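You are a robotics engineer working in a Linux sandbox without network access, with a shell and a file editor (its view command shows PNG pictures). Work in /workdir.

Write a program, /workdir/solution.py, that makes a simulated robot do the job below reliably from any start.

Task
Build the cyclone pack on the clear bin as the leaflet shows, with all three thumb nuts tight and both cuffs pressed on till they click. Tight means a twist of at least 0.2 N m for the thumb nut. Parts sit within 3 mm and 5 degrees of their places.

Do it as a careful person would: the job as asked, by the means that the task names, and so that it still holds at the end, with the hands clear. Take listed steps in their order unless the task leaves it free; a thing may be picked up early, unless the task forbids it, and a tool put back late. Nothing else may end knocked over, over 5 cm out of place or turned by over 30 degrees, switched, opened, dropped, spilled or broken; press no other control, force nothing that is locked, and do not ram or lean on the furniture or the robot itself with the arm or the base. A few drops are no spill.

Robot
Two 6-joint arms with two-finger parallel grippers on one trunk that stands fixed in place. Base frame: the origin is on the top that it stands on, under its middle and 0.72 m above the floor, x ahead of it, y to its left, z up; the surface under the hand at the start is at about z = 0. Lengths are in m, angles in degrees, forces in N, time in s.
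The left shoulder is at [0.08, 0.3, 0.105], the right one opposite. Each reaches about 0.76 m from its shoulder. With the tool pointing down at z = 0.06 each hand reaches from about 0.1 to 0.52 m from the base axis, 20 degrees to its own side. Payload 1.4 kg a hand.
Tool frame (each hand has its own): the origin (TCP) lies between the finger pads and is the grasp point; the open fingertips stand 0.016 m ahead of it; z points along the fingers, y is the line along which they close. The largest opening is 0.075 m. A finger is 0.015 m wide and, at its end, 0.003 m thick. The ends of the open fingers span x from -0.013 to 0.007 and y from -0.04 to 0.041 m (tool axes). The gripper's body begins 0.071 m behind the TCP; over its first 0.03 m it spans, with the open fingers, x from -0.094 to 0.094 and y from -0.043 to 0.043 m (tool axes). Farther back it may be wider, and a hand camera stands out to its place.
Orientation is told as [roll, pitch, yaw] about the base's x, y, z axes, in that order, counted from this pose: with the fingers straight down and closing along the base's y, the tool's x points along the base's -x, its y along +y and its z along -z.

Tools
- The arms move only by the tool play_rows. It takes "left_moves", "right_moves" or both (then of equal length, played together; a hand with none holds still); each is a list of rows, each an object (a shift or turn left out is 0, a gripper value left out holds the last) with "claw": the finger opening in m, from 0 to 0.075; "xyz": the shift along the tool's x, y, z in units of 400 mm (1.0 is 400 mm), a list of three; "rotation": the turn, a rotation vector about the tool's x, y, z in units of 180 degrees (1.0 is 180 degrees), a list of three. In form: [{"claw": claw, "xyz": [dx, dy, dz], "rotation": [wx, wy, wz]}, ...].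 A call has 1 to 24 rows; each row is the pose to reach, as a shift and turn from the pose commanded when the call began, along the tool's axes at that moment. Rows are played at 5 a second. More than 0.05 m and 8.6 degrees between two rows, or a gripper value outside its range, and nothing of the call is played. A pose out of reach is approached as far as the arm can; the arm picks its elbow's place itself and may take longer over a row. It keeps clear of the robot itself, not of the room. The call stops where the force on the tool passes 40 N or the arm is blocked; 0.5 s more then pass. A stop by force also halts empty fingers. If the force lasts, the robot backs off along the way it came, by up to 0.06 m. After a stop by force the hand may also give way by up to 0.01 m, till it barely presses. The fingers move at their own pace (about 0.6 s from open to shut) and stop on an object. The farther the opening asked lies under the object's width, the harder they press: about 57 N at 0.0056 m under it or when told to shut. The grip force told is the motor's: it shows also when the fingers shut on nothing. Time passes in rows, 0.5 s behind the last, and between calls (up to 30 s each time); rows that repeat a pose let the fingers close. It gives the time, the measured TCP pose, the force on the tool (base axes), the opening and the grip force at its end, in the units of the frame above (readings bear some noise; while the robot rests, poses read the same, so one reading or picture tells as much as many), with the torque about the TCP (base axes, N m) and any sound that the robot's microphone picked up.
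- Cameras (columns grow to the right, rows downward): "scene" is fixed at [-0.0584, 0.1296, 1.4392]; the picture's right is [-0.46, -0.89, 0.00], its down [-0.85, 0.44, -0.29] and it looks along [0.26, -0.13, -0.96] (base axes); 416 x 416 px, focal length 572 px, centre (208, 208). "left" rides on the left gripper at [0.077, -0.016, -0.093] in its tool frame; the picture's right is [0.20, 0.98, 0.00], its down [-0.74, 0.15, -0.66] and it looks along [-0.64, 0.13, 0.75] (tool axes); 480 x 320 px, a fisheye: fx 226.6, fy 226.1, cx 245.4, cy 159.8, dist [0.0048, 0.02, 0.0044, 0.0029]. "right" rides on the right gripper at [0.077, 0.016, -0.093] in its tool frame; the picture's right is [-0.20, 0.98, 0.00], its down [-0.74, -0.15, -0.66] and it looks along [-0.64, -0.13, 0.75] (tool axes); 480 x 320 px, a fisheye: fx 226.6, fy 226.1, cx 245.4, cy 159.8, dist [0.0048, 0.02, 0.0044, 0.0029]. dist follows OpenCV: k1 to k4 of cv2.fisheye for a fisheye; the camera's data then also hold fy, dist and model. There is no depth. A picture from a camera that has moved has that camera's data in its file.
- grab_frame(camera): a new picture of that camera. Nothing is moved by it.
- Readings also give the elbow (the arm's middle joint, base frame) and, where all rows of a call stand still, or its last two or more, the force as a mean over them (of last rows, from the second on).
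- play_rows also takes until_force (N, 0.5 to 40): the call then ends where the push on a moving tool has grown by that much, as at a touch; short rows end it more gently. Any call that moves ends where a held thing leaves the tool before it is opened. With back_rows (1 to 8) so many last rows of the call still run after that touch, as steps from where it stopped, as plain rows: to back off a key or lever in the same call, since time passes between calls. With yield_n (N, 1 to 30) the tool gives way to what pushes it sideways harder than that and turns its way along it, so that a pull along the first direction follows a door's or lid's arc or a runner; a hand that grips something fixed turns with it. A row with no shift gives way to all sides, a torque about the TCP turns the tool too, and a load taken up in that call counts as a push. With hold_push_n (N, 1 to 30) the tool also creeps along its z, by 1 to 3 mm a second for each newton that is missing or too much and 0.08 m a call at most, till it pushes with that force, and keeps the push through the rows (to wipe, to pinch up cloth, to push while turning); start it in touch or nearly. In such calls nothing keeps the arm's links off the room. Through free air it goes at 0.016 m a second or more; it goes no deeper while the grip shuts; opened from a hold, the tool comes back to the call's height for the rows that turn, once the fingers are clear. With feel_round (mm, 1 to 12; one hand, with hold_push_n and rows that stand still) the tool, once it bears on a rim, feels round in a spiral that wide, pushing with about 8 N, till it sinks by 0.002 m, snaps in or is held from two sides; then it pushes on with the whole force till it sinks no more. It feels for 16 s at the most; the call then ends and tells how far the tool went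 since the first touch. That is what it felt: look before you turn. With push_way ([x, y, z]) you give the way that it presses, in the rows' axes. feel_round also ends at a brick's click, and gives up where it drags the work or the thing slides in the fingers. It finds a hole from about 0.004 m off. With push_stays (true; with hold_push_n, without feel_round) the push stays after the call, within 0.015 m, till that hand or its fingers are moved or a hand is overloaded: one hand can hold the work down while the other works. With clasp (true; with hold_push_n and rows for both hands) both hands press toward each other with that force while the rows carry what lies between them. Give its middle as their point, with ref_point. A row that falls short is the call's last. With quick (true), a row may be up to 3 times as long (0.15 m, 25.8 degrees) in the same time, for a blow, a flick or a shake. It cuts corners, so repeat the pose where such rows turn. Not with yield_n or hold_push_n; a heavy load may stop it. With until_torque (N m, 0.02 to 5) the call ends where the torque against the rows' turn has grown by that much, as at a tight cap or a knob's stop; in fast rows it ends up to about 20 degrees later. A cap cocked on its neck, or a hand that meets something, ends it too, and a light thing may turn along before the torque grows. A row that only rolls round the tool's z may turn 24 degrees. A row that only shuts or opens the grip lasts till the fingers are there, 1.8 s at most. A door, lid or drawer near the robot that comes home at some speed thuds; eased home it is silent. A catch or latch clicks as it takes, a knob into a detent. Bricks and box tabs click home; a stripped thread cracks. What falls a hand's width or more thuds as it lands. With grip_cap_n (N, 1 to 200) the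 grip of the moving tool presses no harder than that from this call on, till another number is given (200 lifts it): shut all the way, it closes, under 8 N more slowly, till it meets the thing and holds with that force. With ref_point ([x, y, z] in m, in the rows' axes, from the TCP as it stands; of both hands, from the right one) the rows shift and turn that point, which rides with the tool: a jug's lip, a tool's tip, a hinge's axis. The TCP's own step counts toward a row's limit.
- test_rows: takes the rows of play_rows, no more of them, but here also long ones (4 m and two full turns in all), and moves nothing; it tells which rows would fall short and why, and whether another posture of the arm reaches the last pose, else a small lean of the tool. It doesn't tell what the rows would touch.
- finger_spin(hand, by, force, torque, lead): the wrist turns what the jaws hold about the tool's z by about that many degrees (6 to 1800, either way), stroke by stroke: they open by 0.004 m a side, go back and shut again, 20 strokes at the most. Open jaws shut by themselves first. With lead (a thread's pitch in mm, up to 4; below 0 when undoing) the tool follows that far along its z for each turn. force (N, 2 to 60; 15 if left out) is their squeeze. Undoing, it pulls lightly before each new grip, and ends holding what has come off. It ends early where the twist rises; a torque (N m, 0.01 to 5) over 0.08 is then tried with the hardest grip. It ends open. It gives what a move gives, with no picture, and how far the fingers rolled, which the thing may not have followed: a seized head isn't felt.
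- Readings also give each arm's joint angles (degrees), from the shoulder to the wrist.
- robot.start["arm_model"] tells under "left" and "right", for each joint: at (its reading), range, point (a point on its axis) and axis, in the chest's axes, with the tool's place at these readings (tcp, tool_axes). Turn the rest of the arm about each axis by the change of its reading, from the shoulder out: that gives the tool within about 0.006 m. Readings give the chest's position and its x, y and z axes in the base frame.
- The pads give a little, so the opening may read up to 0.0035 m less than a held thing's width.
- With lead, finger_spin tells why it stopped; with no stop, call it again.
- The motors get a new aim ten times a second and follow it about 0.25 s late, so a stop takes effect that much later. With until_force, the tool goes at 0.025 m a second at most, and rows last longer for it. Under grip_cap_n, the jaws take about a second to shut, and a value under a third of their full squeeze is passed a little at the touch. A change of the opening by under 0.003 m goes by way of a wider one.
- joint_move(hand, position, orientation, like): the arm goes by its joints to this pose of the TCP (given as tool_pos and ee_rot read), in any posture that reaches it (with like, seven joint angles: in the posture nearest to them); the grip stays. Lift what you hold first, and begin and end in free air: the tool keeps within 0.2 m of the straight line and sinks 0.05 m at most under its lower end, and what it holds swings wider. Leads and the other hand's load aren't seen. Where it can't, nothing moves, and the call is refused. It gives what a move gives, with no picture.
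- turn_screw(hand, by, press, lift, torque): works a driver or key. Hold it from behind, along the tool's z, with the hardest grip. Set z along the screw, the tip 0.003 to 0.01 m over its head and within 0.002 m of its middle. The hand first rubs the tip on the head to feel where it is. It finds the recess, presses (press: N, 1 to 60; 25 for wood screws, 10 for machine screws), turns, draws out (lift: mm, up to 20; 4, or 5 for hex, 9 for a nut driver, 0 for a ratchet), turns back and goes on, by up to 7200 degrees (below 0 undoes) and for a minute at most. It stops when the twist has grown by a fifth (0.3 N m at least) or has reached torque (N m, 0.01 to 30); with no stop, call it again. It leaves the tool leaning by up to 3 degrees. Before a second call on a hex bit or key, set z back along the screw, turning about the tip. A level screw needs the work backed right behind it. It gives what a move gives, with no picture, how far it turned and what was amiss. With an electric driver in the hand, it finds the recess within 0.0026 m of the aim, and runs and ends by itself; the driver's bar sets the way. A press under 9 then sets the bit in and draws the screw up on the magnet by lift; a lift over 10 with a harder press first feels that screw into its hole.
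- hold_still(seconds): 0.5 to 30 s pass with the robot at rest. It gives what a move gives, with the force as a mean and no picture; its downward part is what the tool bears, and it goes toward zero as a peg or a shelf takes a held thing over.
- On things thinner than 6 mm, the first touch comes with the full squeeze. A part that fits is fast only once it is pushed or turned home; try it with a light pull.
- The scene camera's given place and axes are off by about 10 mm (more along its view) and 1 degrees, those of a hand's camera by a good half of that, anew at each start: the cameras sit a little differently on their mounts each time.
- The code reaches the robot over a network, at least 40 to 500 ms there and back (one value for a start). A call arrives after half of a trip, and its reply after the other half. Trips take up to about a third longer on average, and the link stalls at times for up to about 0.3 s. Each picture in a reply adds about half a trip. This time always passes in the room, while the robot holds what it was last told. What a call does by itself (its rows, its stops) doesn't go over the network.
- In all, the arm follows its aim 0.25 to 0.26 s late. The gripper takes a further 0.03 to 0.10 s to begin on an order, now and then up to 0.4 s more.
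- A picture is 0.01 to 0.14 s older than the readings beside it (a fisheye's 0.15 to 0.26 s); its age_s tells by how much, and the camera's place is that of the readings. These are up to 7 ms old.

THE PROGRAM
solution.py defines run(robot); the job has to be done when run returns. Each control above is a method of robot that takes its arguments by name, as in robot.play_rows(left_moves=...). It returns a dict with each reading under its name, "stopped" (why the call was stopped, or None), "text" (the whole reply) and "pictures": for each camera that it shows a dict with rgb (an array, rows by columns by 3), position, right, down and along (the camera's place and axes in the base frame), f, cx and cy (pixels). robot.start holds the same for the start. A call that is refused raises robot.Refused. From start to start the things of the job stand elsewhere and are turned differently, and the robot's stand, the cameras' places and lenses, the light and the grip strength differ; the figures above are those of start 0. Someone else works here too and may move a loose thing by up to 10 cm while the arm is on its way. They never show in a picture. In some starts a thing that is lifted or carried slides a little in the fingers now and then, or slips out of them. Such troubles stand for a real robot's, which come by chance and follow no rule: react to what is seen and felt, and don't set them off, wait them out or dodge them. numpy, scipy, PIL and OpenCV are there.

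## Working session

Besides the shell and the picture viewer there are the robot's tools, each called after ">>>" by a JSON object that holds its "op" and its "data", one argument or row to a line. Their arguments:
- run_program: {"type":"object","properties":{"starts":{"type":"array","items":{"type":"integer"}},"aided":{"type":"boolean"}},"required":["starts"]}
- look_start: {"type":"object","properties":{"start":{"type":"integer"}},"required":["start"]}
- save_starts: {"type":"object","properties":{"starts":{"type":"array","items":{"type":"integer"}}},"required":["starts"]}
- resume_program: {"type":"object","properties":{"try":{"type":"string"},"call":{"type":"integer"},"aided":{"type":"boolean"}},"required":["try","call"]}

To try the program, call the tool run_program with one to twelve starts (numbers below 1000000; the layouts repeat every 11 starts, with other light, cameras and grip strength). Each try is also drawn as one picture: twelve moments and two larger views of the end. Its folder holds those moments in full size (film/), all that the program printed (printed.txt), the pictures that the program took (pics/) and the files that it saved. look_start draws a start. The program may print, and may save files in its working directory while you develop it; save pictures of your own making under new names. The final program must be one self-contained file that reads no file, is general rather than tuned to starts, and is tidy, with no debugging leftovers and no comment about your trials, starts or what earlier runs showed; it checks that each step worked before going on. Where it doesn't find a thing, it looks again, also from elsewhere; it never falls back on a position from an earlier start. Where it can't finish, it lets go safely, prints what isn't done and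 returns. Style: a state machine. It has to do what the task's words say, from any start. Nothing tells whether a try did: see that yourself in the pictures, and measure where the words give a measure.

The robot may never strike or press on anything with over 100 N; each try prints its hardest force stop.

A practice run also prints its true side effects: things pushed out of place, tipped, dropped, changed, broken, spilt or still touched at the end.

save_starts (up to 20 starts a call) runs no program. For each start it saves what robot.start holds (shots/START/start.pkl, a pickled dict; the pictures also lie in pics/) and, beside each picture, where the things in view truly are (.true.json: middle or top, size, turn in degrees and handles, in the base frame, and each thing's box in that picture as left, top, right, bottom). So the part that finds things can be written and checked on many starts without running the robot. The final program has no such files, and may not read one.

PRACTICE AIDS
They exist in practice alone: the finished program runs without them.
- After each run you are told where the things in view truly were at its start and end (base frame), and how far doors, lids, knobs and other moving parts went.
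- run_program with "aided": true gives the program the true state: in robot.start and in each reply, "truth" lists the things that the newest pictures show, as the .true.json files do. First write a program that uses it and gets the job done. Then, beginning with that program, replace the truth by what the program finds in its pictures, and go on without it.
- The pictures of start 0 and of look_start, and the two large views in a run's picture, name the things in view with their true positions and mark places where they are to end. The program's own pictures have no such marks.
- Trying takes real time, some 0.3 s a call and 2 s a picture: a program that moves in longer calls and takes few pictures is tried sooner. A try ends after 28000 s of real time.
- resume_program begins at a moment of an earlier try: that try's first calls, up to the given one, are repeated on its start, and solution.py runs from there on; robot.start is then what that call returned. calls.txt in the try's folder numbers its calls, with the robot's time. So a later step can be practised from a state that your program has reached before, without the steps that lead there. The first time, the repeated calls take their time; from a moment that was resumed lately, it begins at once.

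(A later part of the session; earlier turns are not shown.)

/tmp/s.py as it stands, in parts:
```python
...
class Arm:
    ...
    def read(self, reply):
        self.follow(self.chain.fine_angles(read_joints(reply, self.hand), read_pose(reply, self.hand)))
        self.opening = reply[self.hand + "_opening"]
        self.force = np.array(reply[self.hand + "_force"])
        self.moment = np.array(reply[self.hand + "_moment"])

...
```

```bash
cd /workdir; cat src/c_fit.py src/c_gauge.py
```

```text
# ---------------------------------------------------------------- shapes and their outlines

class Shape:
    """A rigid thing made of turned solids and boxes; measures are in mm.

    A solid is (x, y, profile). Its profile runs through points (r, z) with the material on the
    left; a third entry marks a rim that shows even where it is no outline. Holes (x, y, r) go
    through flat faces. A box is (low corner, high corner); the edges of the first one's top show.
    """

    def __init__(self, solids, holes=(), boxes=()):
        walls, rims, circles = [], [], []
        for x, y, profile in solids:
            normals = []
            for a, b in zip(profile, profile[1:]):
                length = math.hypot(b[0] - a[0], b[1] - a[1]) + 1e-9
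                normals.append(((b[1] - a[1]) / length, (a[0] - b[0]) / length))
                walls.append((x, y, a[0], a[1], b[0], b[1]))
            for k, corner in enumerate(profile):
                closed = profile[0][:2] == profile[-1][:2]
                if corner[0] <= 0 or (closed and k == len(profile) - 1):
                    continue
                before = normals[k - 1] if k or closed else normals[0]
                after = normals[min(k, len(normals) - 1)]
                shows = len(corner) > 2
                if not shows and before[0] * after[1] - before[1] * after[0] <= 0.01:
                    continue
                if max(before[1], after[1]) > 0.5:
                    circles.append((x, y, *corner[:2]))
                count = int(min(72, max(14, 2.2 * corner[0])))
                for angle in (np.arange(count) + 0.5) * 2 * math.pi / count:
                    c, s = math.cos(angle), math.sin(angle)
                    rims.append((x + corner[0] * c, y + corner[0] * s, corner[1], -s, c, 0,
                                 before[0] * c, before[0] * s, before[1],
                                 after[0] * c, after[0] * s, after[1], shows))
        for (x0, y0, _), (x1, y1, z) in boxes[:1]:
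            rims += [(x, y, z, 1, 0, 0, *[0] * 6, 1) for x in np.arange(x0 + 2, x1, 4) for y in (y0, y1)]
            rims += [(x, y, z, 0, 1, 0, *[0] * 6, 1) for y in np.arange(y0 + 2, y1, 4) for x in (x0, x1)]
        self.boxes = np.array(boxes, float).reshape(-1, 2, 3) * MM
        rims = np.array(rims, float).reshape(-1, 13)
        self.rim_points, self.rim_ways = rims[:, :3] * MM, rims[:, 3:6]
        self.rim_faces, self.rim_shows = (rims[:, 6:9], rims[:, 9:12]), rims[:, 12] > 0
        walls = np.array(walls, float).reshape(-1, 6) * MM
        flat = np.abs(walls[:, 5] - walls[:, 3]) < 1e-6
        self.flats, self.slopes = walls[flat], walls[~flat]
        self.holes = np.array(holes, float).reshape(-1, 3) * MM
        self.height = self.rim_points[:, 2].max()
        self.radius = np.linalg.norm(self.rim_points[:, :2], axis=1).max() + MM
        sides = []
        for x, y, r0, z0, r1, z1 in self.slopes[self.slopes[:, 5] > self.slopes[:, 3] + 4.5 * MM]:
            count = int((z1 - z0) / (2.2 * MM))
            for share in (np.arange(count) + 0.5) / count:
                sides.append((x, y, r0 + share * (r1 - r0), z0 + share * (z1 - z0), (r1 - r0) / (z1 - z0)))
        self.sides = np.array(sides).reshape(-1, 5)
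        circles = np.array([c for c in circles if c[2] > 3.1]) * MM
        tops = np.c_[circles[:, 0] + 0.6 * circles[:, 2], circles[:, 1] + 0.8 * circles[:, 2], circles[:, 3]]
        self.circles = circles[~self.hides(tops, 100 * UP)]

    def edges(self, eye):
        """Points and directions of the edges that would show from eye if nothing hid them."""
        sight = eye - self.rim_points
        facing = [(sight * face).sum(1) for face in self.rim_faces]
        keep = self.rim_shows | (facing[0] * facing[1] < 0)
        points, ways = [self.rim_points[keep]], [self.rim_ways[keep]]
        x, y, r, z, slope = self.sides.T
        cosine = (r + slope * (eye[2] - z)) / (np.hypot(eye[0] - x, eye[1] - y) + 1e-9)
        keep = np.abs(cosine) < 0.97
        for sign in (-1, 1):
            angle = np.arctan2(eye[1] - y, eye[0] - x) + sign * np.arccos(np.clip(cosine, -1, 1))
            c, s = np.cos(angle), np.sin(angle)
            points.append(np.c_[x + r * c, y + r * s, z][keep])
            ways.append(np.c_[slope * c, slope * s, np.ones_like(c)][keep])
        return np.concatenate(points), np.concatenate(ways)

    def hides(self, points, eye):
        """Whether the shape lies between each point and eye."""
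        way = eye - points
        way /= np.linalg.norm(way, axis=1)[:, None]
        px, py, pz = points.T[:, :, None]
        dx, dy, dz = way.T[:, :, None]
        near = 0.6 * MM
        x, y, r0, z0, r1, _ = self.flats.T
        s = (z0 - pz) / np.where(np.abs(dz) < 1e-9, 1e-9, dz)
        X, Y = px + s * dx, py + s * dy
        r = np.hypot(X - x, Y - y)
        hit = (s > near) & ((r - r0) * (r - r1) < 0)
        if len(self.holes):
            i, j = np.nonzero(hit)
            hx, hy, hr = self.holes.T
            hit[i, j] = ~(np.hypot(X[i, j, None] - hx, Y[i, j, None] - hy) < hr).any(1)
        hidden = hit.any(1)
        x, y, r0, z0, r1, z1 = self.slopes.T
        slope = (r1 - r0) / (z1 - z0)
        radius = r0 + slope * (pz - z0) - 0.05 * MM * np.sign(z1 - z0)
        a = dx * dx + dy * dy - (slope * dz) ** 2
        a = np.where(np.abs(a) < 1e-9, 1e-9, a)
        b = (px - x) * dx + (py - y) * dy - radius * slope * dz
        disc = b * b - a * ((px - x) ** 2 + (py - y) ** 2 - radius ** 2)
        root = np.sqrt(np.maximum(disc, 0))
        for s in ((-b - root) / a, (-b + root) / a):
            z = pz + s * dz
            hidden |= ((disc > 0) & (s > near) & ((z - z0) * (z - z1) < 0)).any(1)
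        for box in self.boxes:
            s = (box[:, None] - points) / (way + 1e-12)
            hidden |= np.maximum(s.min(0).max(1), near) < s.max(0).min(1)
        return hidden


def hidden_by(bodies, points, eye):
    """Whether any of the bodies (shape, pose) lies between each point and eye."""
    hidden = np.zeros(len(points), bool)
    way = eye - points
    length = np.linalg.norm(way, axis=1)
    for shape, T in bodies:
        offset = apply(T, [0, 0, shape.height / 2]) - points
        along = np.clip((offset * way).sum(1) / length ** 2, 0, 1)
        reach = math.hypot(shape.radius, shape.height / 2)
        rows = np.flatnonzero(~hidden & (np.linalg.norm(offset - along[:, None] * way, axis=1) < reach))
        if len(rows):
            back = inverse(T)
            hidden[rows] = shape.hides(apply(back, points[rows]), apply(back, eye))
    return hidden


def sample(image, pixels):
    """Bilinear samples of an image at an array of pixels."""
    pixels = np.asarray(pixels, np.float32)
    flat = pixels.reshape(-1, 2)
    if not len(flat):
        return np.zeros(pixels.shape[:-1] + image.shape[2:], image.dtype)
    padded = np.zeros((-(-len(flat) // 512) * 512, 2), np.float32)
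    padded[:len(flat)] = flat
    values = cv2.remap(image, padded.reshape(-1, 512, 2), None, cv2.INTER_LINEAR)
    return values.reshape((-1,) + image.shape[2:])[:len(flat)].reshape(pixels.shape[:-1] + image.shape[2:])


class Trace:
    """The edges of a shape that show in one view, and the picture's edges beside them."""

    STEP = 0.5

    def __init__(self, view, shape, T, others=(), reach=4.0):
        self.view = view
        eye = view.T[:3, 3]
        points, ways = shape.edges(apply(inverse(T), eye))
        pixels = view.project(apply(T, points))
        keep = np.flatnonzero(view.shows(apply(T, points)))
        keep = keep[~hidden_by([(shape, T), *others], apply(T, points[keep]), eye)]
        self.points, self.pixels = points[keep], pixels[keep]
        along = view.project(apply(T, self.points + 0.1 * MM * ways[keep])) - self.pixels
        along /= np.linalg.norm(along, axis=1)[:, None] + 1e-12
        self.normals = np.c_[-along[:, 1], along[:, 0]]
        self.offsets = np.arange(-reach - self.STEP, reach + self.STEP + 0.01, self.STEP)
        spots = self.pixels[:, None, :] + self.offsets[:, None] * self.normals[:, None, :]
        slopes = sample(view.slopes(), spots).reshape(len(keep), len(self.offsets), 2, 3) / 20
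        across = np.linalg.norm(np.einsum("nkac,na->nkc", slopes, self.normals), axis=2)
        sideways = np.linalg.norm(np.einsum("nkac,na->nkc", slopes, along), axis=2)
        left, middle, right = across[:, :-2], across[:, 1:-1], across[:, 2:]
        peak = (middle > left) & (middle >= right) & (middle > 1.3 * sideways[:, 1:-1])
        peak &= view.inside(spots[:, 1:-1])
        bend = np.minimum(left + right - 2 * middle, -1e-6)
        self.found = self.offsets[1:-1] + self.STEP * np.clip(0.5 * (left - right) / bend, -0.5, 0.5)
        strength = np.where(peak, middle, 0)
        self.trust = strength ** 2 / (strength ** 2 + 5.0 ** 2)
        self.trust *= np.sqrt(strength / (strength.max(1, keepdims=True, initial=0) + 1e-6))

    def moved(self, T):
        """How far each edge point has moved across its edge when the shape is at T."""
        return ((self.view.project(apply(T, self.points)) - self.pixels) * self.normals).sum(1)

    def match(self, moved, width):
        """Distance to the likeliest picture edge and the weight that it deserves."""
        miss = self.found - moved[:, None]
        weight = self.trust / (1 + (miss / width) ** 2) ** 2
        rows, best = np.arange(len(miss)), weight.argmax(1)
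        return miss[rows, best], weight[rows, best]


class Fit:
    """Result of a fit: the motion, the share of edges found, their number and what stays unsure."""

    def __init__(self, T, quality, count, spread, step):
        self.T, self.quality, self.count, self.spread, self.step = T, quality, count, spread, step


def fit_shapes(bodies, views, spread, frame, others=(), reach=4.0, start=None):
    """Finds the one motion that lays the bodies (shape, pose) on the edges in the views.

    spread tells how large it may be: three shifts and three turns in the axes of frame.
    The search begins at start. The result's T is the motion.
    """
    spread = np.maximum(np.array(spread, float), 1e-7)
    free = np.flatnonzero(spread > 1e-6)
    back = inverse(frame)

    def motion(x):
        return frame @ pose(x[:3], turn(x[3:])) @ back

    x = np.zeros(6) if start is None else np.array(start, float)
    quality, count, H = 0.0, 0, np.diag(spread[free] ** -2.0)
    for span, widths in ((reach, (0.7 * reach, 0.5 * reach, 0.35 * reach, 1.2)), (2.5, (1.2, 0.9, 0.7, 0.7))):
        moved = [(shape, motion(x) @ T) for shape, T in bodies]
        traces = [(Trace(view, shape, T, [*others, *moved[:k], *moved[k + 1:]], span), bodies[k][1])
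                  for view in views for k, (shape, T) in enumerate(moved)]
        traces = [(trace, T) for trace, T in traces if len(trace.points) >= 6]
        if not traces:
            return Fit(motion(x), 0.0, 0, spread, x)
        count = sum(len(trace.points) for trace, _ in traces)
        J = np.stack([np.concatenate([trace.moved(motion(x + 1e-5 * np.eye(6)[k]) @ T) for trace, T in traces])
                      for k in free], 1) * 1e5
        traces = [trace for trace, _ in traces]
        bounds = np.cumsum([len(trace.points) for trace in traces])[:-1]
        share = np.concatenate([np.full(len(t.points), min(1.0, 80 / len(t.points))) for t in traces])
        begun = x.copy()
        for width in np.repeat(widths, 2):
            shifts = np.split(J @ (x - begun)[free], bounds)
            miss, weight = map(np.concatenate, zip(*[t.match(m, width) for t, m in zip(traces, shifts)]))
            quality = float(weight.mean())
            weight = weight * share / max(0.6, 0.6 * width) ** 2
            H = J.T @ (J * weight[:, None]) + np.diag(spread[free] ** -2.0)
            x[free] += np.linalg.solve(H, J.T @ (weight * miss) - x[free] / spread[free] ** 2)
    left = np.zeros(6)
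    left[free] = np.sqrt(np.diag(np.linalg.inv(H)))
    return Fit(motion(x), quality, count, left, x)


# ---------------------------------------------------------------- self-calibration

FINGER_EDGES = np.array([[(6.67, 3.41, 12), (6.93, 7.44, -11.81)], [(6.93, 7.44, -11.81), (6.9, 21.37, -45)],
                         [(-54.67, 2.53, -40), (-11.01, -0.37, 8)]]) * MM


def pixel_slopes(view, points):
    """Pixels of points, and how they change with the point (3) and with the camera's pose and lens (10)."""
    pixels = view.project(points)
    by_point = np.stack([(view.project(points + e) - pixels) * 1e6 for e in np.eye(3) * 1e-6], -1)
    by_view = np.empty((len(points), 2, 10))
    by_view[:, :, :3] = -by_point
    by_view[:, :, 3:6] = cross_rows(by_point, (points - view.T[:3, 3])[:, None, :])
    by_view[:, :, 6:8] = ((pixels - view.lens[2:]) / view.lens[:2])[:, :, None] * np.eye(2)
    by_view[:, :, 8:] = np.eye(2)
    return pixels, by_point, by_view


def gauge_mount(views):
    """Finds how a camera sits on its hand from the outline of the open fingers.

    Returns what this tells about the arm's errors (information matrix, errors), or None.
    """
    view, chain = views[0], views[0].chain
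    light = np.mean([(v.rgb.mean(2) / 180) ** 2.2 for v in views], 0).astype(np.float32)
    half = np.mean([v.opening for v in views]) / 2
    share = np.linspace(0.05, 0.92, 12)[:, None]
    lines = [(edge + [0, half, 0]) * [1, side, 1] for side in (1, -1) for edge in FINGER_EDGES]
    points = np.vstack([a + share * (b - a) for a, b in lines])
    ahead = np.vstack([a + (share + 0.01) * (b - a) for a, b in lines])

    def outline():
        view.recalibrate()
        pixels, _, by_view = pixel_slopes(view, apply(view.tool, points))
        along = (view.project(apply(view.tool, ahead)) - pixels) * np.repeat([-1, 1], len(points) // 2)[:, None]
        normals = np.c_[-along[:, 1], along[:, 0]] / np.linalg.norm(along, axis=1)[:, None]
        return pixels, normals, np.einsum("na,nak->nk", normals, by_view)

    _, normals, _ = outline()
    shifts = np.stack(np.meshgrid(*[np.arange(-24, 25, 2) * MM] * 3), -1).reshape(-1, 3)
    soft, contrast = cv2.GaussianBlur(np.log(light + 0.05), (0, 0), 2.0), 0.0
    for point, normal in zip(apply(inverse(view.T) @ view.tool, points), normals):
        pixels = view.pixels_of(point - shifts)
        contrast = contrast + sample(soft, pixels + 3 * normal) - sample(soft, pixels - 3 * normal)
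    chain.errors[Chain.MOUNT][:3] += shifts[contrast.argmax()]
    for reach in (6, 5, 3, 3, 3, 3):
        pixels, normals, by_view = outline()
        offsets = np.linspace(-reach, reach, 8 * reach + 1)
        rise = np.diff(sample(light, pixels[:, None] + offsets[:, None] * normals[:, None]), axis=1)
        top = np.maximum(rise - 0.5 * rise.max(1, keepdims=True), 1e-9)
        miss = top @ (offsets[1:] - 0.125) / top.sum(1)
        weight = (rise.max(1) > 0.01) / (0.6 ** 2 + miss ** 2)
        J = by_view @ chain.error_slopes(view.q, view.T)
        J[:, :Chain.MOUNT.start] = J[:, Chain.SAG] = J[:, Chain.BASE.start:] = 0
        H, prior = J.T @ (J * weight[:, None]), Chain.ERROR_SPREAD ** -2.0
        chain.errors += np.linalg.solve(H + np.diag(prior),
                                        J.T @ (weight * miss) - prior * (chain.errors - Chain.ERROR_MEAN))
    for each in views:
        each.recalibrate()
    return (H, chain.errors.copy()) if np.mean(np.abs(miss) < 1.0) > 0.7 else None


def feature_tracks(views):
    """Picture points that show the same spot of the room in three or more views."""
    sift = cv2.SIFT_create(nfeatures=600, contrastThreshold=0.02)
    masks = {view.hand: view for view in views}
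    masks = {hand: cv2.erode(view.free_pixels(), np.ones((9, 9), np.uint8)) for hand, view in masks.items()}
    found = []
    for view in views:
        keys, codes = sift.detectAndCompute(cv2.cvtColor(view.rgb, cv2.COLOR_RGB2GRAY), masks[view.hand])
        pixels = np.array([key.pt for key in keys]).reshape(-1, 2) - 0.25
        codes = np.ones((0, 128), np.float32) if codes is None else codes
        keep = ~view.behind_other_arm(view.T[:3, 3] + view.rays(pixels))
        found.append((pixels[keep], np.sqrt(codes / codes.sum(1, keepdims=True))[keep], view.bearings(pixels[keep])))
    parent = {}

    def root(item):
        while parent.setdefault(item, item) != item:
            parent[item] = parent[parent[item]]
            item = parent[item]
        return item

    for i, (_, codes_i, rays_i) in enumerate(found):
        for j, (_, codes_j, rays_j) in enumerate(found[:i]):
            if min(len(codes_i), len(codes_j)) < 20 or views[i].T[:3, 2] @ views[j].T[:3, 2] < 0.1:
                continue
            distance = 2 - 2 * codes_i @ codes_j.T
            rows = np.arange(len(distance))
            best = distance.argmin(1)
            mutual = distance.argmin(0)[best] == rows
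            first = distance[rows, best]
            distance[rows, best] = 9
            a = rows[mutual & (first < 0.6 * distance.min(1))]
            b = best[a]
            if len(a) < 15:
                continue
            _, inlier = cv2.findEssentialMat(rays_i[a, :2] / rays_i[a, 2:], rays_j[b, :2] / rays_j[b, 2:],
                                             np.eye(3), cv2.USAC_FAST, 0.99, 0.006, 200)
            if inlier is not None and inlier.sum() >= 14:
                for x, y in zip(a[inlier[:, 0] > 0], b[inlier[:, 0] > 0]):
                    parent[root((i, x))] = root((j, y))
    groups = {}
    for item in list(parent):
        groups.setdefault(root(item), []).append(item)
    return [[(i, found[i][0][k]) for i, k in group] for group in groups.values()
            if len(group) >= 3 and len({i for i, _ in group}) == len(group)]


class Adjustment:
    """Least-squares fit of both arms' errors to a set of views.

    Besides the errors, each view has a little slack of its own, and each thing its place and yaw.
    """

    SLACK = np.r_[[0.4 * MM] * 3, [0.0012] * 3]

    def __init__(self, views, mounts):
        self.views, self.mounts = views, mounts
        self.chains = {view.hand: view.chain for view in views}
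        self.slack = np.zeros((len(views), 6))
        self.spots, self.spot_miss = np.zeros((0, 3)), np.inf

    def solve(self, H, b, things=()):
        """One step, given the normal equations for ten numbers a view and four a thing."""
        count, width = len(self.views), len(Chain.ERROR_MEAN)
        first = {hand: 6 * count + width * k for k, hand in enumerate(self.chains)}
        size = 6 * count + width * len(first)
        link = np.zeros((len(b), size + 4 * len(things)))
        link[10 * count:, size:] = np.eye(4 * len(things))
        for i, view in enumerate(self.views):
            link[10 * i:10 * i + 6, 6 * i:6 * i + 6] = np.eye(6)
            link[10 * i:10 * i + 10, first[view.hand]:first[view.hand] + width] = view.chain.error_slopes(view.q, view.T)
        prior = np.r_[np.tile(self.SLACK, count), np.tile(Chain.ERROR_SPREAD, len(first)),
                      np.tile([0.02, 0.02, 0.3 * MM, 0.1], len(things))] ** -2.0
        state = np.r_[self.slack.ravel(), *[c.errors - Chain.ERROR_MEAN for c in self.chains.values()],
                      *[(0, 0, thing.T[2, 3], 0) for thing in things]]
        H, b = link.T @ H @ link + np.diag(prior), link.T @ b - prior * state
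        for hand, chain in self.chains.items():
            part, (known, errors) = slice(first[hand], first[hand] + width), self.mounts[hand]
            H[part, part] += known
            b[part] += known @ (errors - chain.errors)
        change = np.linalg.solve(H, b)
        self.slack += change[:6 * count].reshape(count, 6)
        for hand, chain in self.chains.items():
            chain.errors += change[first[hand]:first[hand] + width]
        for view, slack in zip(self.views, self.slack):
            view.recalibrate()
            view.T = nudged(view.T, slack)
        for thing, step in zip(things, change[size:].reshape(-1, 4)):
            thing.T = nudged(thing.T, np.insert(step, 3, [0, 0]))
        return (link @ change)[:10 * count]

    def match_features(self):
        """Fits the errors to spots that show in several views; returns whether there were enough."""
        tracks = feature_tracks(self.views)
        if len(tracks) < 60:
            return False
        self.view_of = np.array([i for track in tracks for i, _ in track])
        self.spot_of = np.array([k for k, track in enumerate(tracks) for _ in track])
        self.seen = np.array([pixel for track in tracks for _, pixel in track])
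        self.members = [np.flatnonzero(self.view_of == i) for i in range(len(self.views))]
        rays = np.empty((len(self.seen), 3))
        for view, rows in zip(self.views, self.members):
            rays[rows] = view.rays(self.seen[rows])
        eyes = np.array([view.T[:3, 3] for view in self.views])[self.view_of]
        across = np.eye(3) - rays[:, :, None] * rays[:, None, :]
        A, b = np.zeros((len(tracks), 3, 3)), np.zeros((len(tracks), 3))
        np.add.at(A, self.spot_of, across + 0.005 * np.eye(3))
        np.add.at(b, self.spot_of, np.einsum("nij,nj->ni", across, eyes) + 0.005 * (eyes + 0.4 * rays))
        self.spots = np.linalg.solve(A, b[..., None])[..., 0]
        for step in range(26):
            self.step(max(0.5, 20 * 0.8 ** step))
        return np.median(self.spot_miss) < 0.7

    def step(self, scale, things=(), H=0.0, b=0.0):
        """One step on the spots, weighed as if off by scale pixels, and on any further equations."""
        count, spots = len(self.seen), len(self.spots)
        miss, by_point, by_view = np.empty((count, 2)), np.empty((count, 2, 3)), np.empty((count, 2, 10))
        for view, rows in zip(self.views, self.members):
            pixels, by_point[rows], by_view[rows] = pixel_slopes(view, self.spots[self.spot_of[rows]])
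            miss[rows] = self.seen[rows] - pixels
        self.spot_miss = np.linalg.norm(miss, axis=1)
        weight = 1 / np.hypot(scale, self.spot_miss)
        order = np.arange(count + 1)
        Jv = sparse.bsr_matrix((by_view * weight[:, None, None], self.view_of, order),
                               shape=(2 * count, 10 * len(self.views))).tocsr()
        Jp = sparse.bsr_matrix((by_point * weight[:, None, None], self.spot_of, order),
                               shape=(2 * count, 3 * spots)).tocsr()
        r = (miss * weight[:, None]).ravel()
        D = np.tile(100 * np.eye(3), (spots, 1, 1))
        np.add.at(D, self.spot_of, np.einsum("nki,nkj,n->nij", by_point, by_point, weight ** 2))
        self.spot_spread = np.linalg.inv(D)
        spread = sparse.bsr_matrix((self.spot_spread, np.arange(spots), np.arange(spots + 1))).tocsr()
        B = Jv.T @ Jp
        BD = B @ spread
        more = (0, 4 * len(things))
        change = self.solve(H + np.pad((Jv.T @ Jv - BD @ B.T).toarray(), more),
                            b + np.pad(Jv.T @ r - BD @ (Jp.T @ r), more), things)
        self.spots += (spread @ (Jp.T @ r - B.T @ change)).reshape(-1, 3)

    def sure_spots(self):
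        return self.spots[np.trace(self.spot_spread, axis1=1, axis2=2) < 0.008 ** 2]

    def match_things(self, things, reach):
        """Fits the errors and the places of things that stand on the table to their edges."""
        bodies = [(thing.kind.shape, thing.T) for thing in things]
        traces = []
        for i, view in enumerate(self.views):
            for k, (shape, T) in enumerate(bodies):
                if view.sees(T[:3, 3], 0.45):
                    trace = Trace(view, shape, T, bodies[:k] + bodies[k + 1:], reach)
                    traces += [(i, k, trace)] * (len(trace.points) >= 6)
            view.gradient = None
        size = 10 * len(self.views) + 4 * len(things)
        for width in (0.6 * reach, 0.4 * reach, 1.2, 0.9, 0.7):
            H, b = np.zeros((size, size)), np.zeros(size)
            for i, k, trace in traces:
                T = things[k].T
                points = apply(T, trace.points)
                pixels, by_point, by_view = pixel_slopes(trace.view, points)
                miss, weight = trace.match(((pixels - trace.pixels) * trace.normals).sum(1), width)
                across = np.einsum("na,nak->nk", trace.normals, by_point)
                spin = cross_rows(points - T[:3, 3], across)[:, 2] * bool(things[k].kind.period)
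                J = np.c_[np.einsum("na,nak->nk", trace.normals, by_view), across, spin]
                weight = weight * min(0.5, 40 / len(miss)) / max(0.6, 0.6 * width) ** 2
                own = np.r_[10 * i:10 * i + 10, 10 * len(self.views) + 4 * k + np.arange(4)]
                H[np.ix_(own, own)] += J.T @ (J * weight[:, None])
                b[own] += J.T @ (weight * miss)
            self.step(0.5, things, H, b)
```

```bash
cd /workdir; cat src/*.py > /tmp/s.py; awk 'length>120{print FILENAME": "FNR": "length}' src/*.py; python3 -m pyflakes /tmp/s.py 2>&1 | head; python3 - <<'EOF'
import ast,re,collections
s=open('/tmp/s.py').read();t=ast.parse(s);names=set()
for n in ast.walk(t):
    if isinstance(n,(ast.FunctionDef,ast.ClassDef)): names.add(n.name)
    if isinstance(n,ast.Name) and isinstance(n.ctx,ast.Store): names.add(n.id)
    if isinstance(n,ast.Attribute) and isinstance(n.ctx,ast.Store): names.add(n.attr)
    if isinstance(n,ast.arg): names.add(n.arg)
    if isinstance(n,ast.alias): names.add(n.asname or n.name)
loads=collections.Counter([n.id for n in ast.walk(t) if isinstance(n,ast.Name) and isinstance(n.ctx,ast.Load)]+[n.attr for n in ast.walk(t) if isinstance(n,ast.Attribute) and isinstance(n.ctx,ast.Load)])
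print(sorted(n for n in names if not loads[n]))
for f in ast.walk(t):
    if isinstance(f,ast.FunctionDef):
        used={n.id for n in ast.walk(f) if isinstance(n,ast.Name) and isinstance(n.ctx,ast.Load)}
        un={n.id for n in ast.walk(f) if isinstance(n,ast.Name) and isinstance(n.ctx,ast.Store)}|{a.arg for a in f.args.args}
        if un-used-{'_','self'}: print(f.name,un-used-{'_','self'})
EOF
```

```text
src/c_gauge.py: 134: 121
src/d_search.py: 141: 121
python3.13: No module named pyflakes
['_', '__init__', 'on_plane', 'wrap']
```

```bash
cd /workdir; for n in $(seq 58 69); do awk -v n=$n '/   stock/{s=$0} /   askew/{ if (s !~ /missing \[\]/ && $0 ~ /missing \[\]/) print n, substr($0,1,170)}' runs/029_start$n/log.txt; done; grep -n "\.spread" src/*.py; grep -B12 -m1 "did not get hold of the green" runs/029_start60/log.txt | cut -c1-170;  grep -B8 -A6 -m1 "did not get hold of the blue" runs/029_start67/log.txt | cut -c1-170
```

```text
62 [202 290]    askew 7 missing [] odd [('green inlet cuff', array([305. , -39.3,  25.6]), 1)]
62 [254 394]    askew 7 missing [] odd [('green inlet cuff', array([304.9, -39.3,  26. ]), 1)]
62 [283 457]    askew 7 missing [] odd [('green inlet cuff', array([304.9, -39.4,  26.1]), 1)]
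63 [449 824]    askew 14 missing [] odd [('mesh shroud', array([ 455. , -323.7,   34.7]), 22)]
63 [774 1367]    askew 7 missing [] odd [('orange gasket', array([523.8,  23.2,  19. ]), 7)]
63 [814 1446]    askew 7 missing [] odd [('orange gasket', array([523.7,  22.5,  18.6]), 6)]
63 [858 1529]    askew 7 missing [] odd [('orange gasket', array([526.3,  24.6,  18.6]), 5)]
64 [291 449]    askew 7 missing [] odd [('black cone carrier', array([378.1,  25.2, 126. ]), 0)]
67 [1043 1878]    askew 14 missing [] odd [('white pleated filter', array([402.9,  19.6, 147.8]), 0)]
69 [522 868]    askew 7 missing [] odd [('orange gasket', array([395.3,  21.9, 146. ]), 32)]
src/c_fit.py:185:        self.T, self.quality, self.count, self.spread, self.step = T, quality, count, spread, step
[154 222] == tick_off red dust tube cpu 83 MB 237
[154 222] PRINT Done: red dust tube.
[154 222] == choose green inlet cuff cpu 83 MB 237
[155 222]    test: left hand would fall short: row 20, 21, 22 (row 20: the arm would meet the robot's body; short by 0.012 m and 0.0 degrees; no clear posture reaches the
[156 222]    test: left hand would fall short: row 21, 22 (row 21: the arm would meet the robot's body; short by 0.012 m and 0.0 degrees; no clear posture reaches the las
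[157 222]    test: left hand would fall short: row 20, 21, 22, 23 (row 20: the arm would meet the robot's body; short by 0.003 m and 0.0 degrees; no clear posture reaches
[158 222]    test: left hand would fall short: row 21, 22 (row 21: the arm would meet the robot's body; short by 0.017 m and 0.0 degrees; no clear posture reaches the las
[160 235]    approach True 36 left tilt 32 goal [288.6   3.9  62. ] 0 cost 2.29 room [3.4 9.6] aside [0. 0. 0.] at [ 127.  -203.7    0. ]
[160 235] == pick green inlet cuff cpu 91 MB 237
[162 236]    fit pick/fit green q 0.56 87 [ 0.7 -0.5  0.6  0.   0.   0. ]
[163 238]    text: ["left hand out of reach, approached as far as the arm can: row 5 (row 5: the arm would meet the robot's body; short by 0.005 m and 0.0 degrees)"]
[164 239]    grip 0.047 F[ 0.2 -1.1 -0.3] M[ 0.01 -0.01  0.01] o0.0476
[165 240] PRINT Setback: the fingers did not get hold of the green inlet cuff.
[1117 2008]    askew 7 missing [] odd []
[1117 2008] == choose blue foam sleeve cpu 749 MB 293
[1119 2033]    approach True 15 right tilt 32 goal [359.5   3.1 131. ] 0 cost 2.85 room [1.6 9.6] aside [0. 0. 0.] at [251.2 -38.8  -0.3]
[1119 2033] == pick blue foam sleeve cpu 752 MB 293
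[1121 2034]    fit pick/fit sleeve q 0.69 141 [ 1.4 -0.9  0.1  0.   0.   0. ]
[1126 2041]    settle False [0.4 2.3 4. ] [-0.5  3.1  1.8] [-0.5  3.2  1.5] [-0.5  3.2  1.5] [ 0.7 -0.   0.4]
[1127 2043]    settle False [-0.5  3.2  1.5] [-0.5  3.1  1.4] [ 0.7 -0.   0.4]
[1128 2044]    grip 0.07300000000000001 F[-2.7 -0.1  4.1] M[ 0.11 -0.23  0.17] o0.075
[1129 2046] PRINT Setback: the fingers did not get hold of the blue foam sleeve.
[1129 2046] == search blue foam sleeve cpu 752 MB 293
[1157 2080]    stock 7 missing [] fallen []
[1157 2080]    askew 7 missing [] odd []
[1157 2080] == choose blue foam sleeve cpu 778 MB 293
[1159 2105]    approach True 15 right tilt 38 goal [359.5   3.1 131. ] 0 cost 4.28 room [2.1 9.6] aside [0. 0. 0.] at [251.4 -39.2  -0.1]
[1159 2105] == pick blue foam sleeve cpu 781 MB 293
```

```bash
cd /workdir; ls; ls src; wc -l src/*.py; awk 'length>120 {print FILENAME": "FNR}' src/*.py; grep -n "def wrap\|wrap(\|on_plane\|spread" src/*.py
```

```text
__pycache__
dev
mk.sh
pics
runs
shots
solution.py
src
src_022
src_027
src_028
src_029
src_old
start0
v
a_base.py
c_fit.py
c_gauge.py
d_parts.py
d_search.py
e_arm.py
f_plan.py
g_job.py
   382 src/a_base.py
   226 src/c_fit.py
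   231 src/c_gauge.py
   217 src/d_parts.py
   372 src/d_search.py
   227 src/e_arm.py
   271 src/f_plan.py
   619 src/g_job.py
  2545 total
src/c_gauge.py: 134
src/d_search.py: 141
src/a_base.py:30:def wrap(degrees):
src/a_base.py:380:    def on_plane(self, pixels, height):
src/c_fit.py:184:    def __init__(self, T, quality, count, spread, step):
src/c_fit.py:185:        self.T, self.quality, self.count, self.spread, self.step = T, quality, count, spread, step
src/c_fit.py:188:def fit_shapes(bodies, views, spread, frame, others=(), reach=4.0, start=None):
src/c_fit.py:191:    spread tells how large it may be: three shifts and three turns in the axes of frame.
src/c_fit.py:194:    spread = np.maximum(np.array(spread, float), 1e-7)
src/c_fit.py:195:    free = np.flatnonzero(spread > 1e-6)
src/c_fit.py:202:    quality, count, H = 0.0, 0, np.diag(spread[free] ** -2.0)
src/c_fit.py:209:            return Fit(motion(x), 0.0, 0, spread, x)
src/c_fit.py:222:            H = J.T @ (J * weight[:, None]) + np.diag(spread[free] ** -2.0)
src/c_fit.py:223:            x[free] += np.linalg.solve(H, J.T @ (weight * miss) - x[free] / spread[free] ** 2)
src/c_gauge.py:194:        self.spot_spread = np.linalg.inv(D)
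src/c_gauge.py:195:        spread = sparse.bsr_matrix((self.spot_spread, np.arange(spots), np.arange(spots + 1))).tocsr()
src/c_gauge.py:197:        BD = B @ spread
src/c_gauge.py:201:        self.spots += (spread @ (Jp.T @ r - B.T @ change)).reshape(-1, 3)
src/c_gauge.py:204:        return self.spots[np.trace(self.spot_spread, axis1=1, axis2=2) < 0.008 ** 2]
src/d_search.py:297:    def fit(self, kind, T, views, but=None, spread=4 * MM, reach=4.0, most=8, least=0.25, free=False):
src/d_search.py:305:        frame, spreads = pose(middle), [spread, spread, self.height_doubt, 0, 0, turning]
src/d_search.py:307:            frame, spreads = pose(middle, T[:3, :3]), [spread, spread, spread, 0.2, 0.2, 0.2 * bool(kind.period)]
src/d_search.py:308:        fit = fit_shapes([(kind.shape, T)], views, spreads, frame, others, reach)
```

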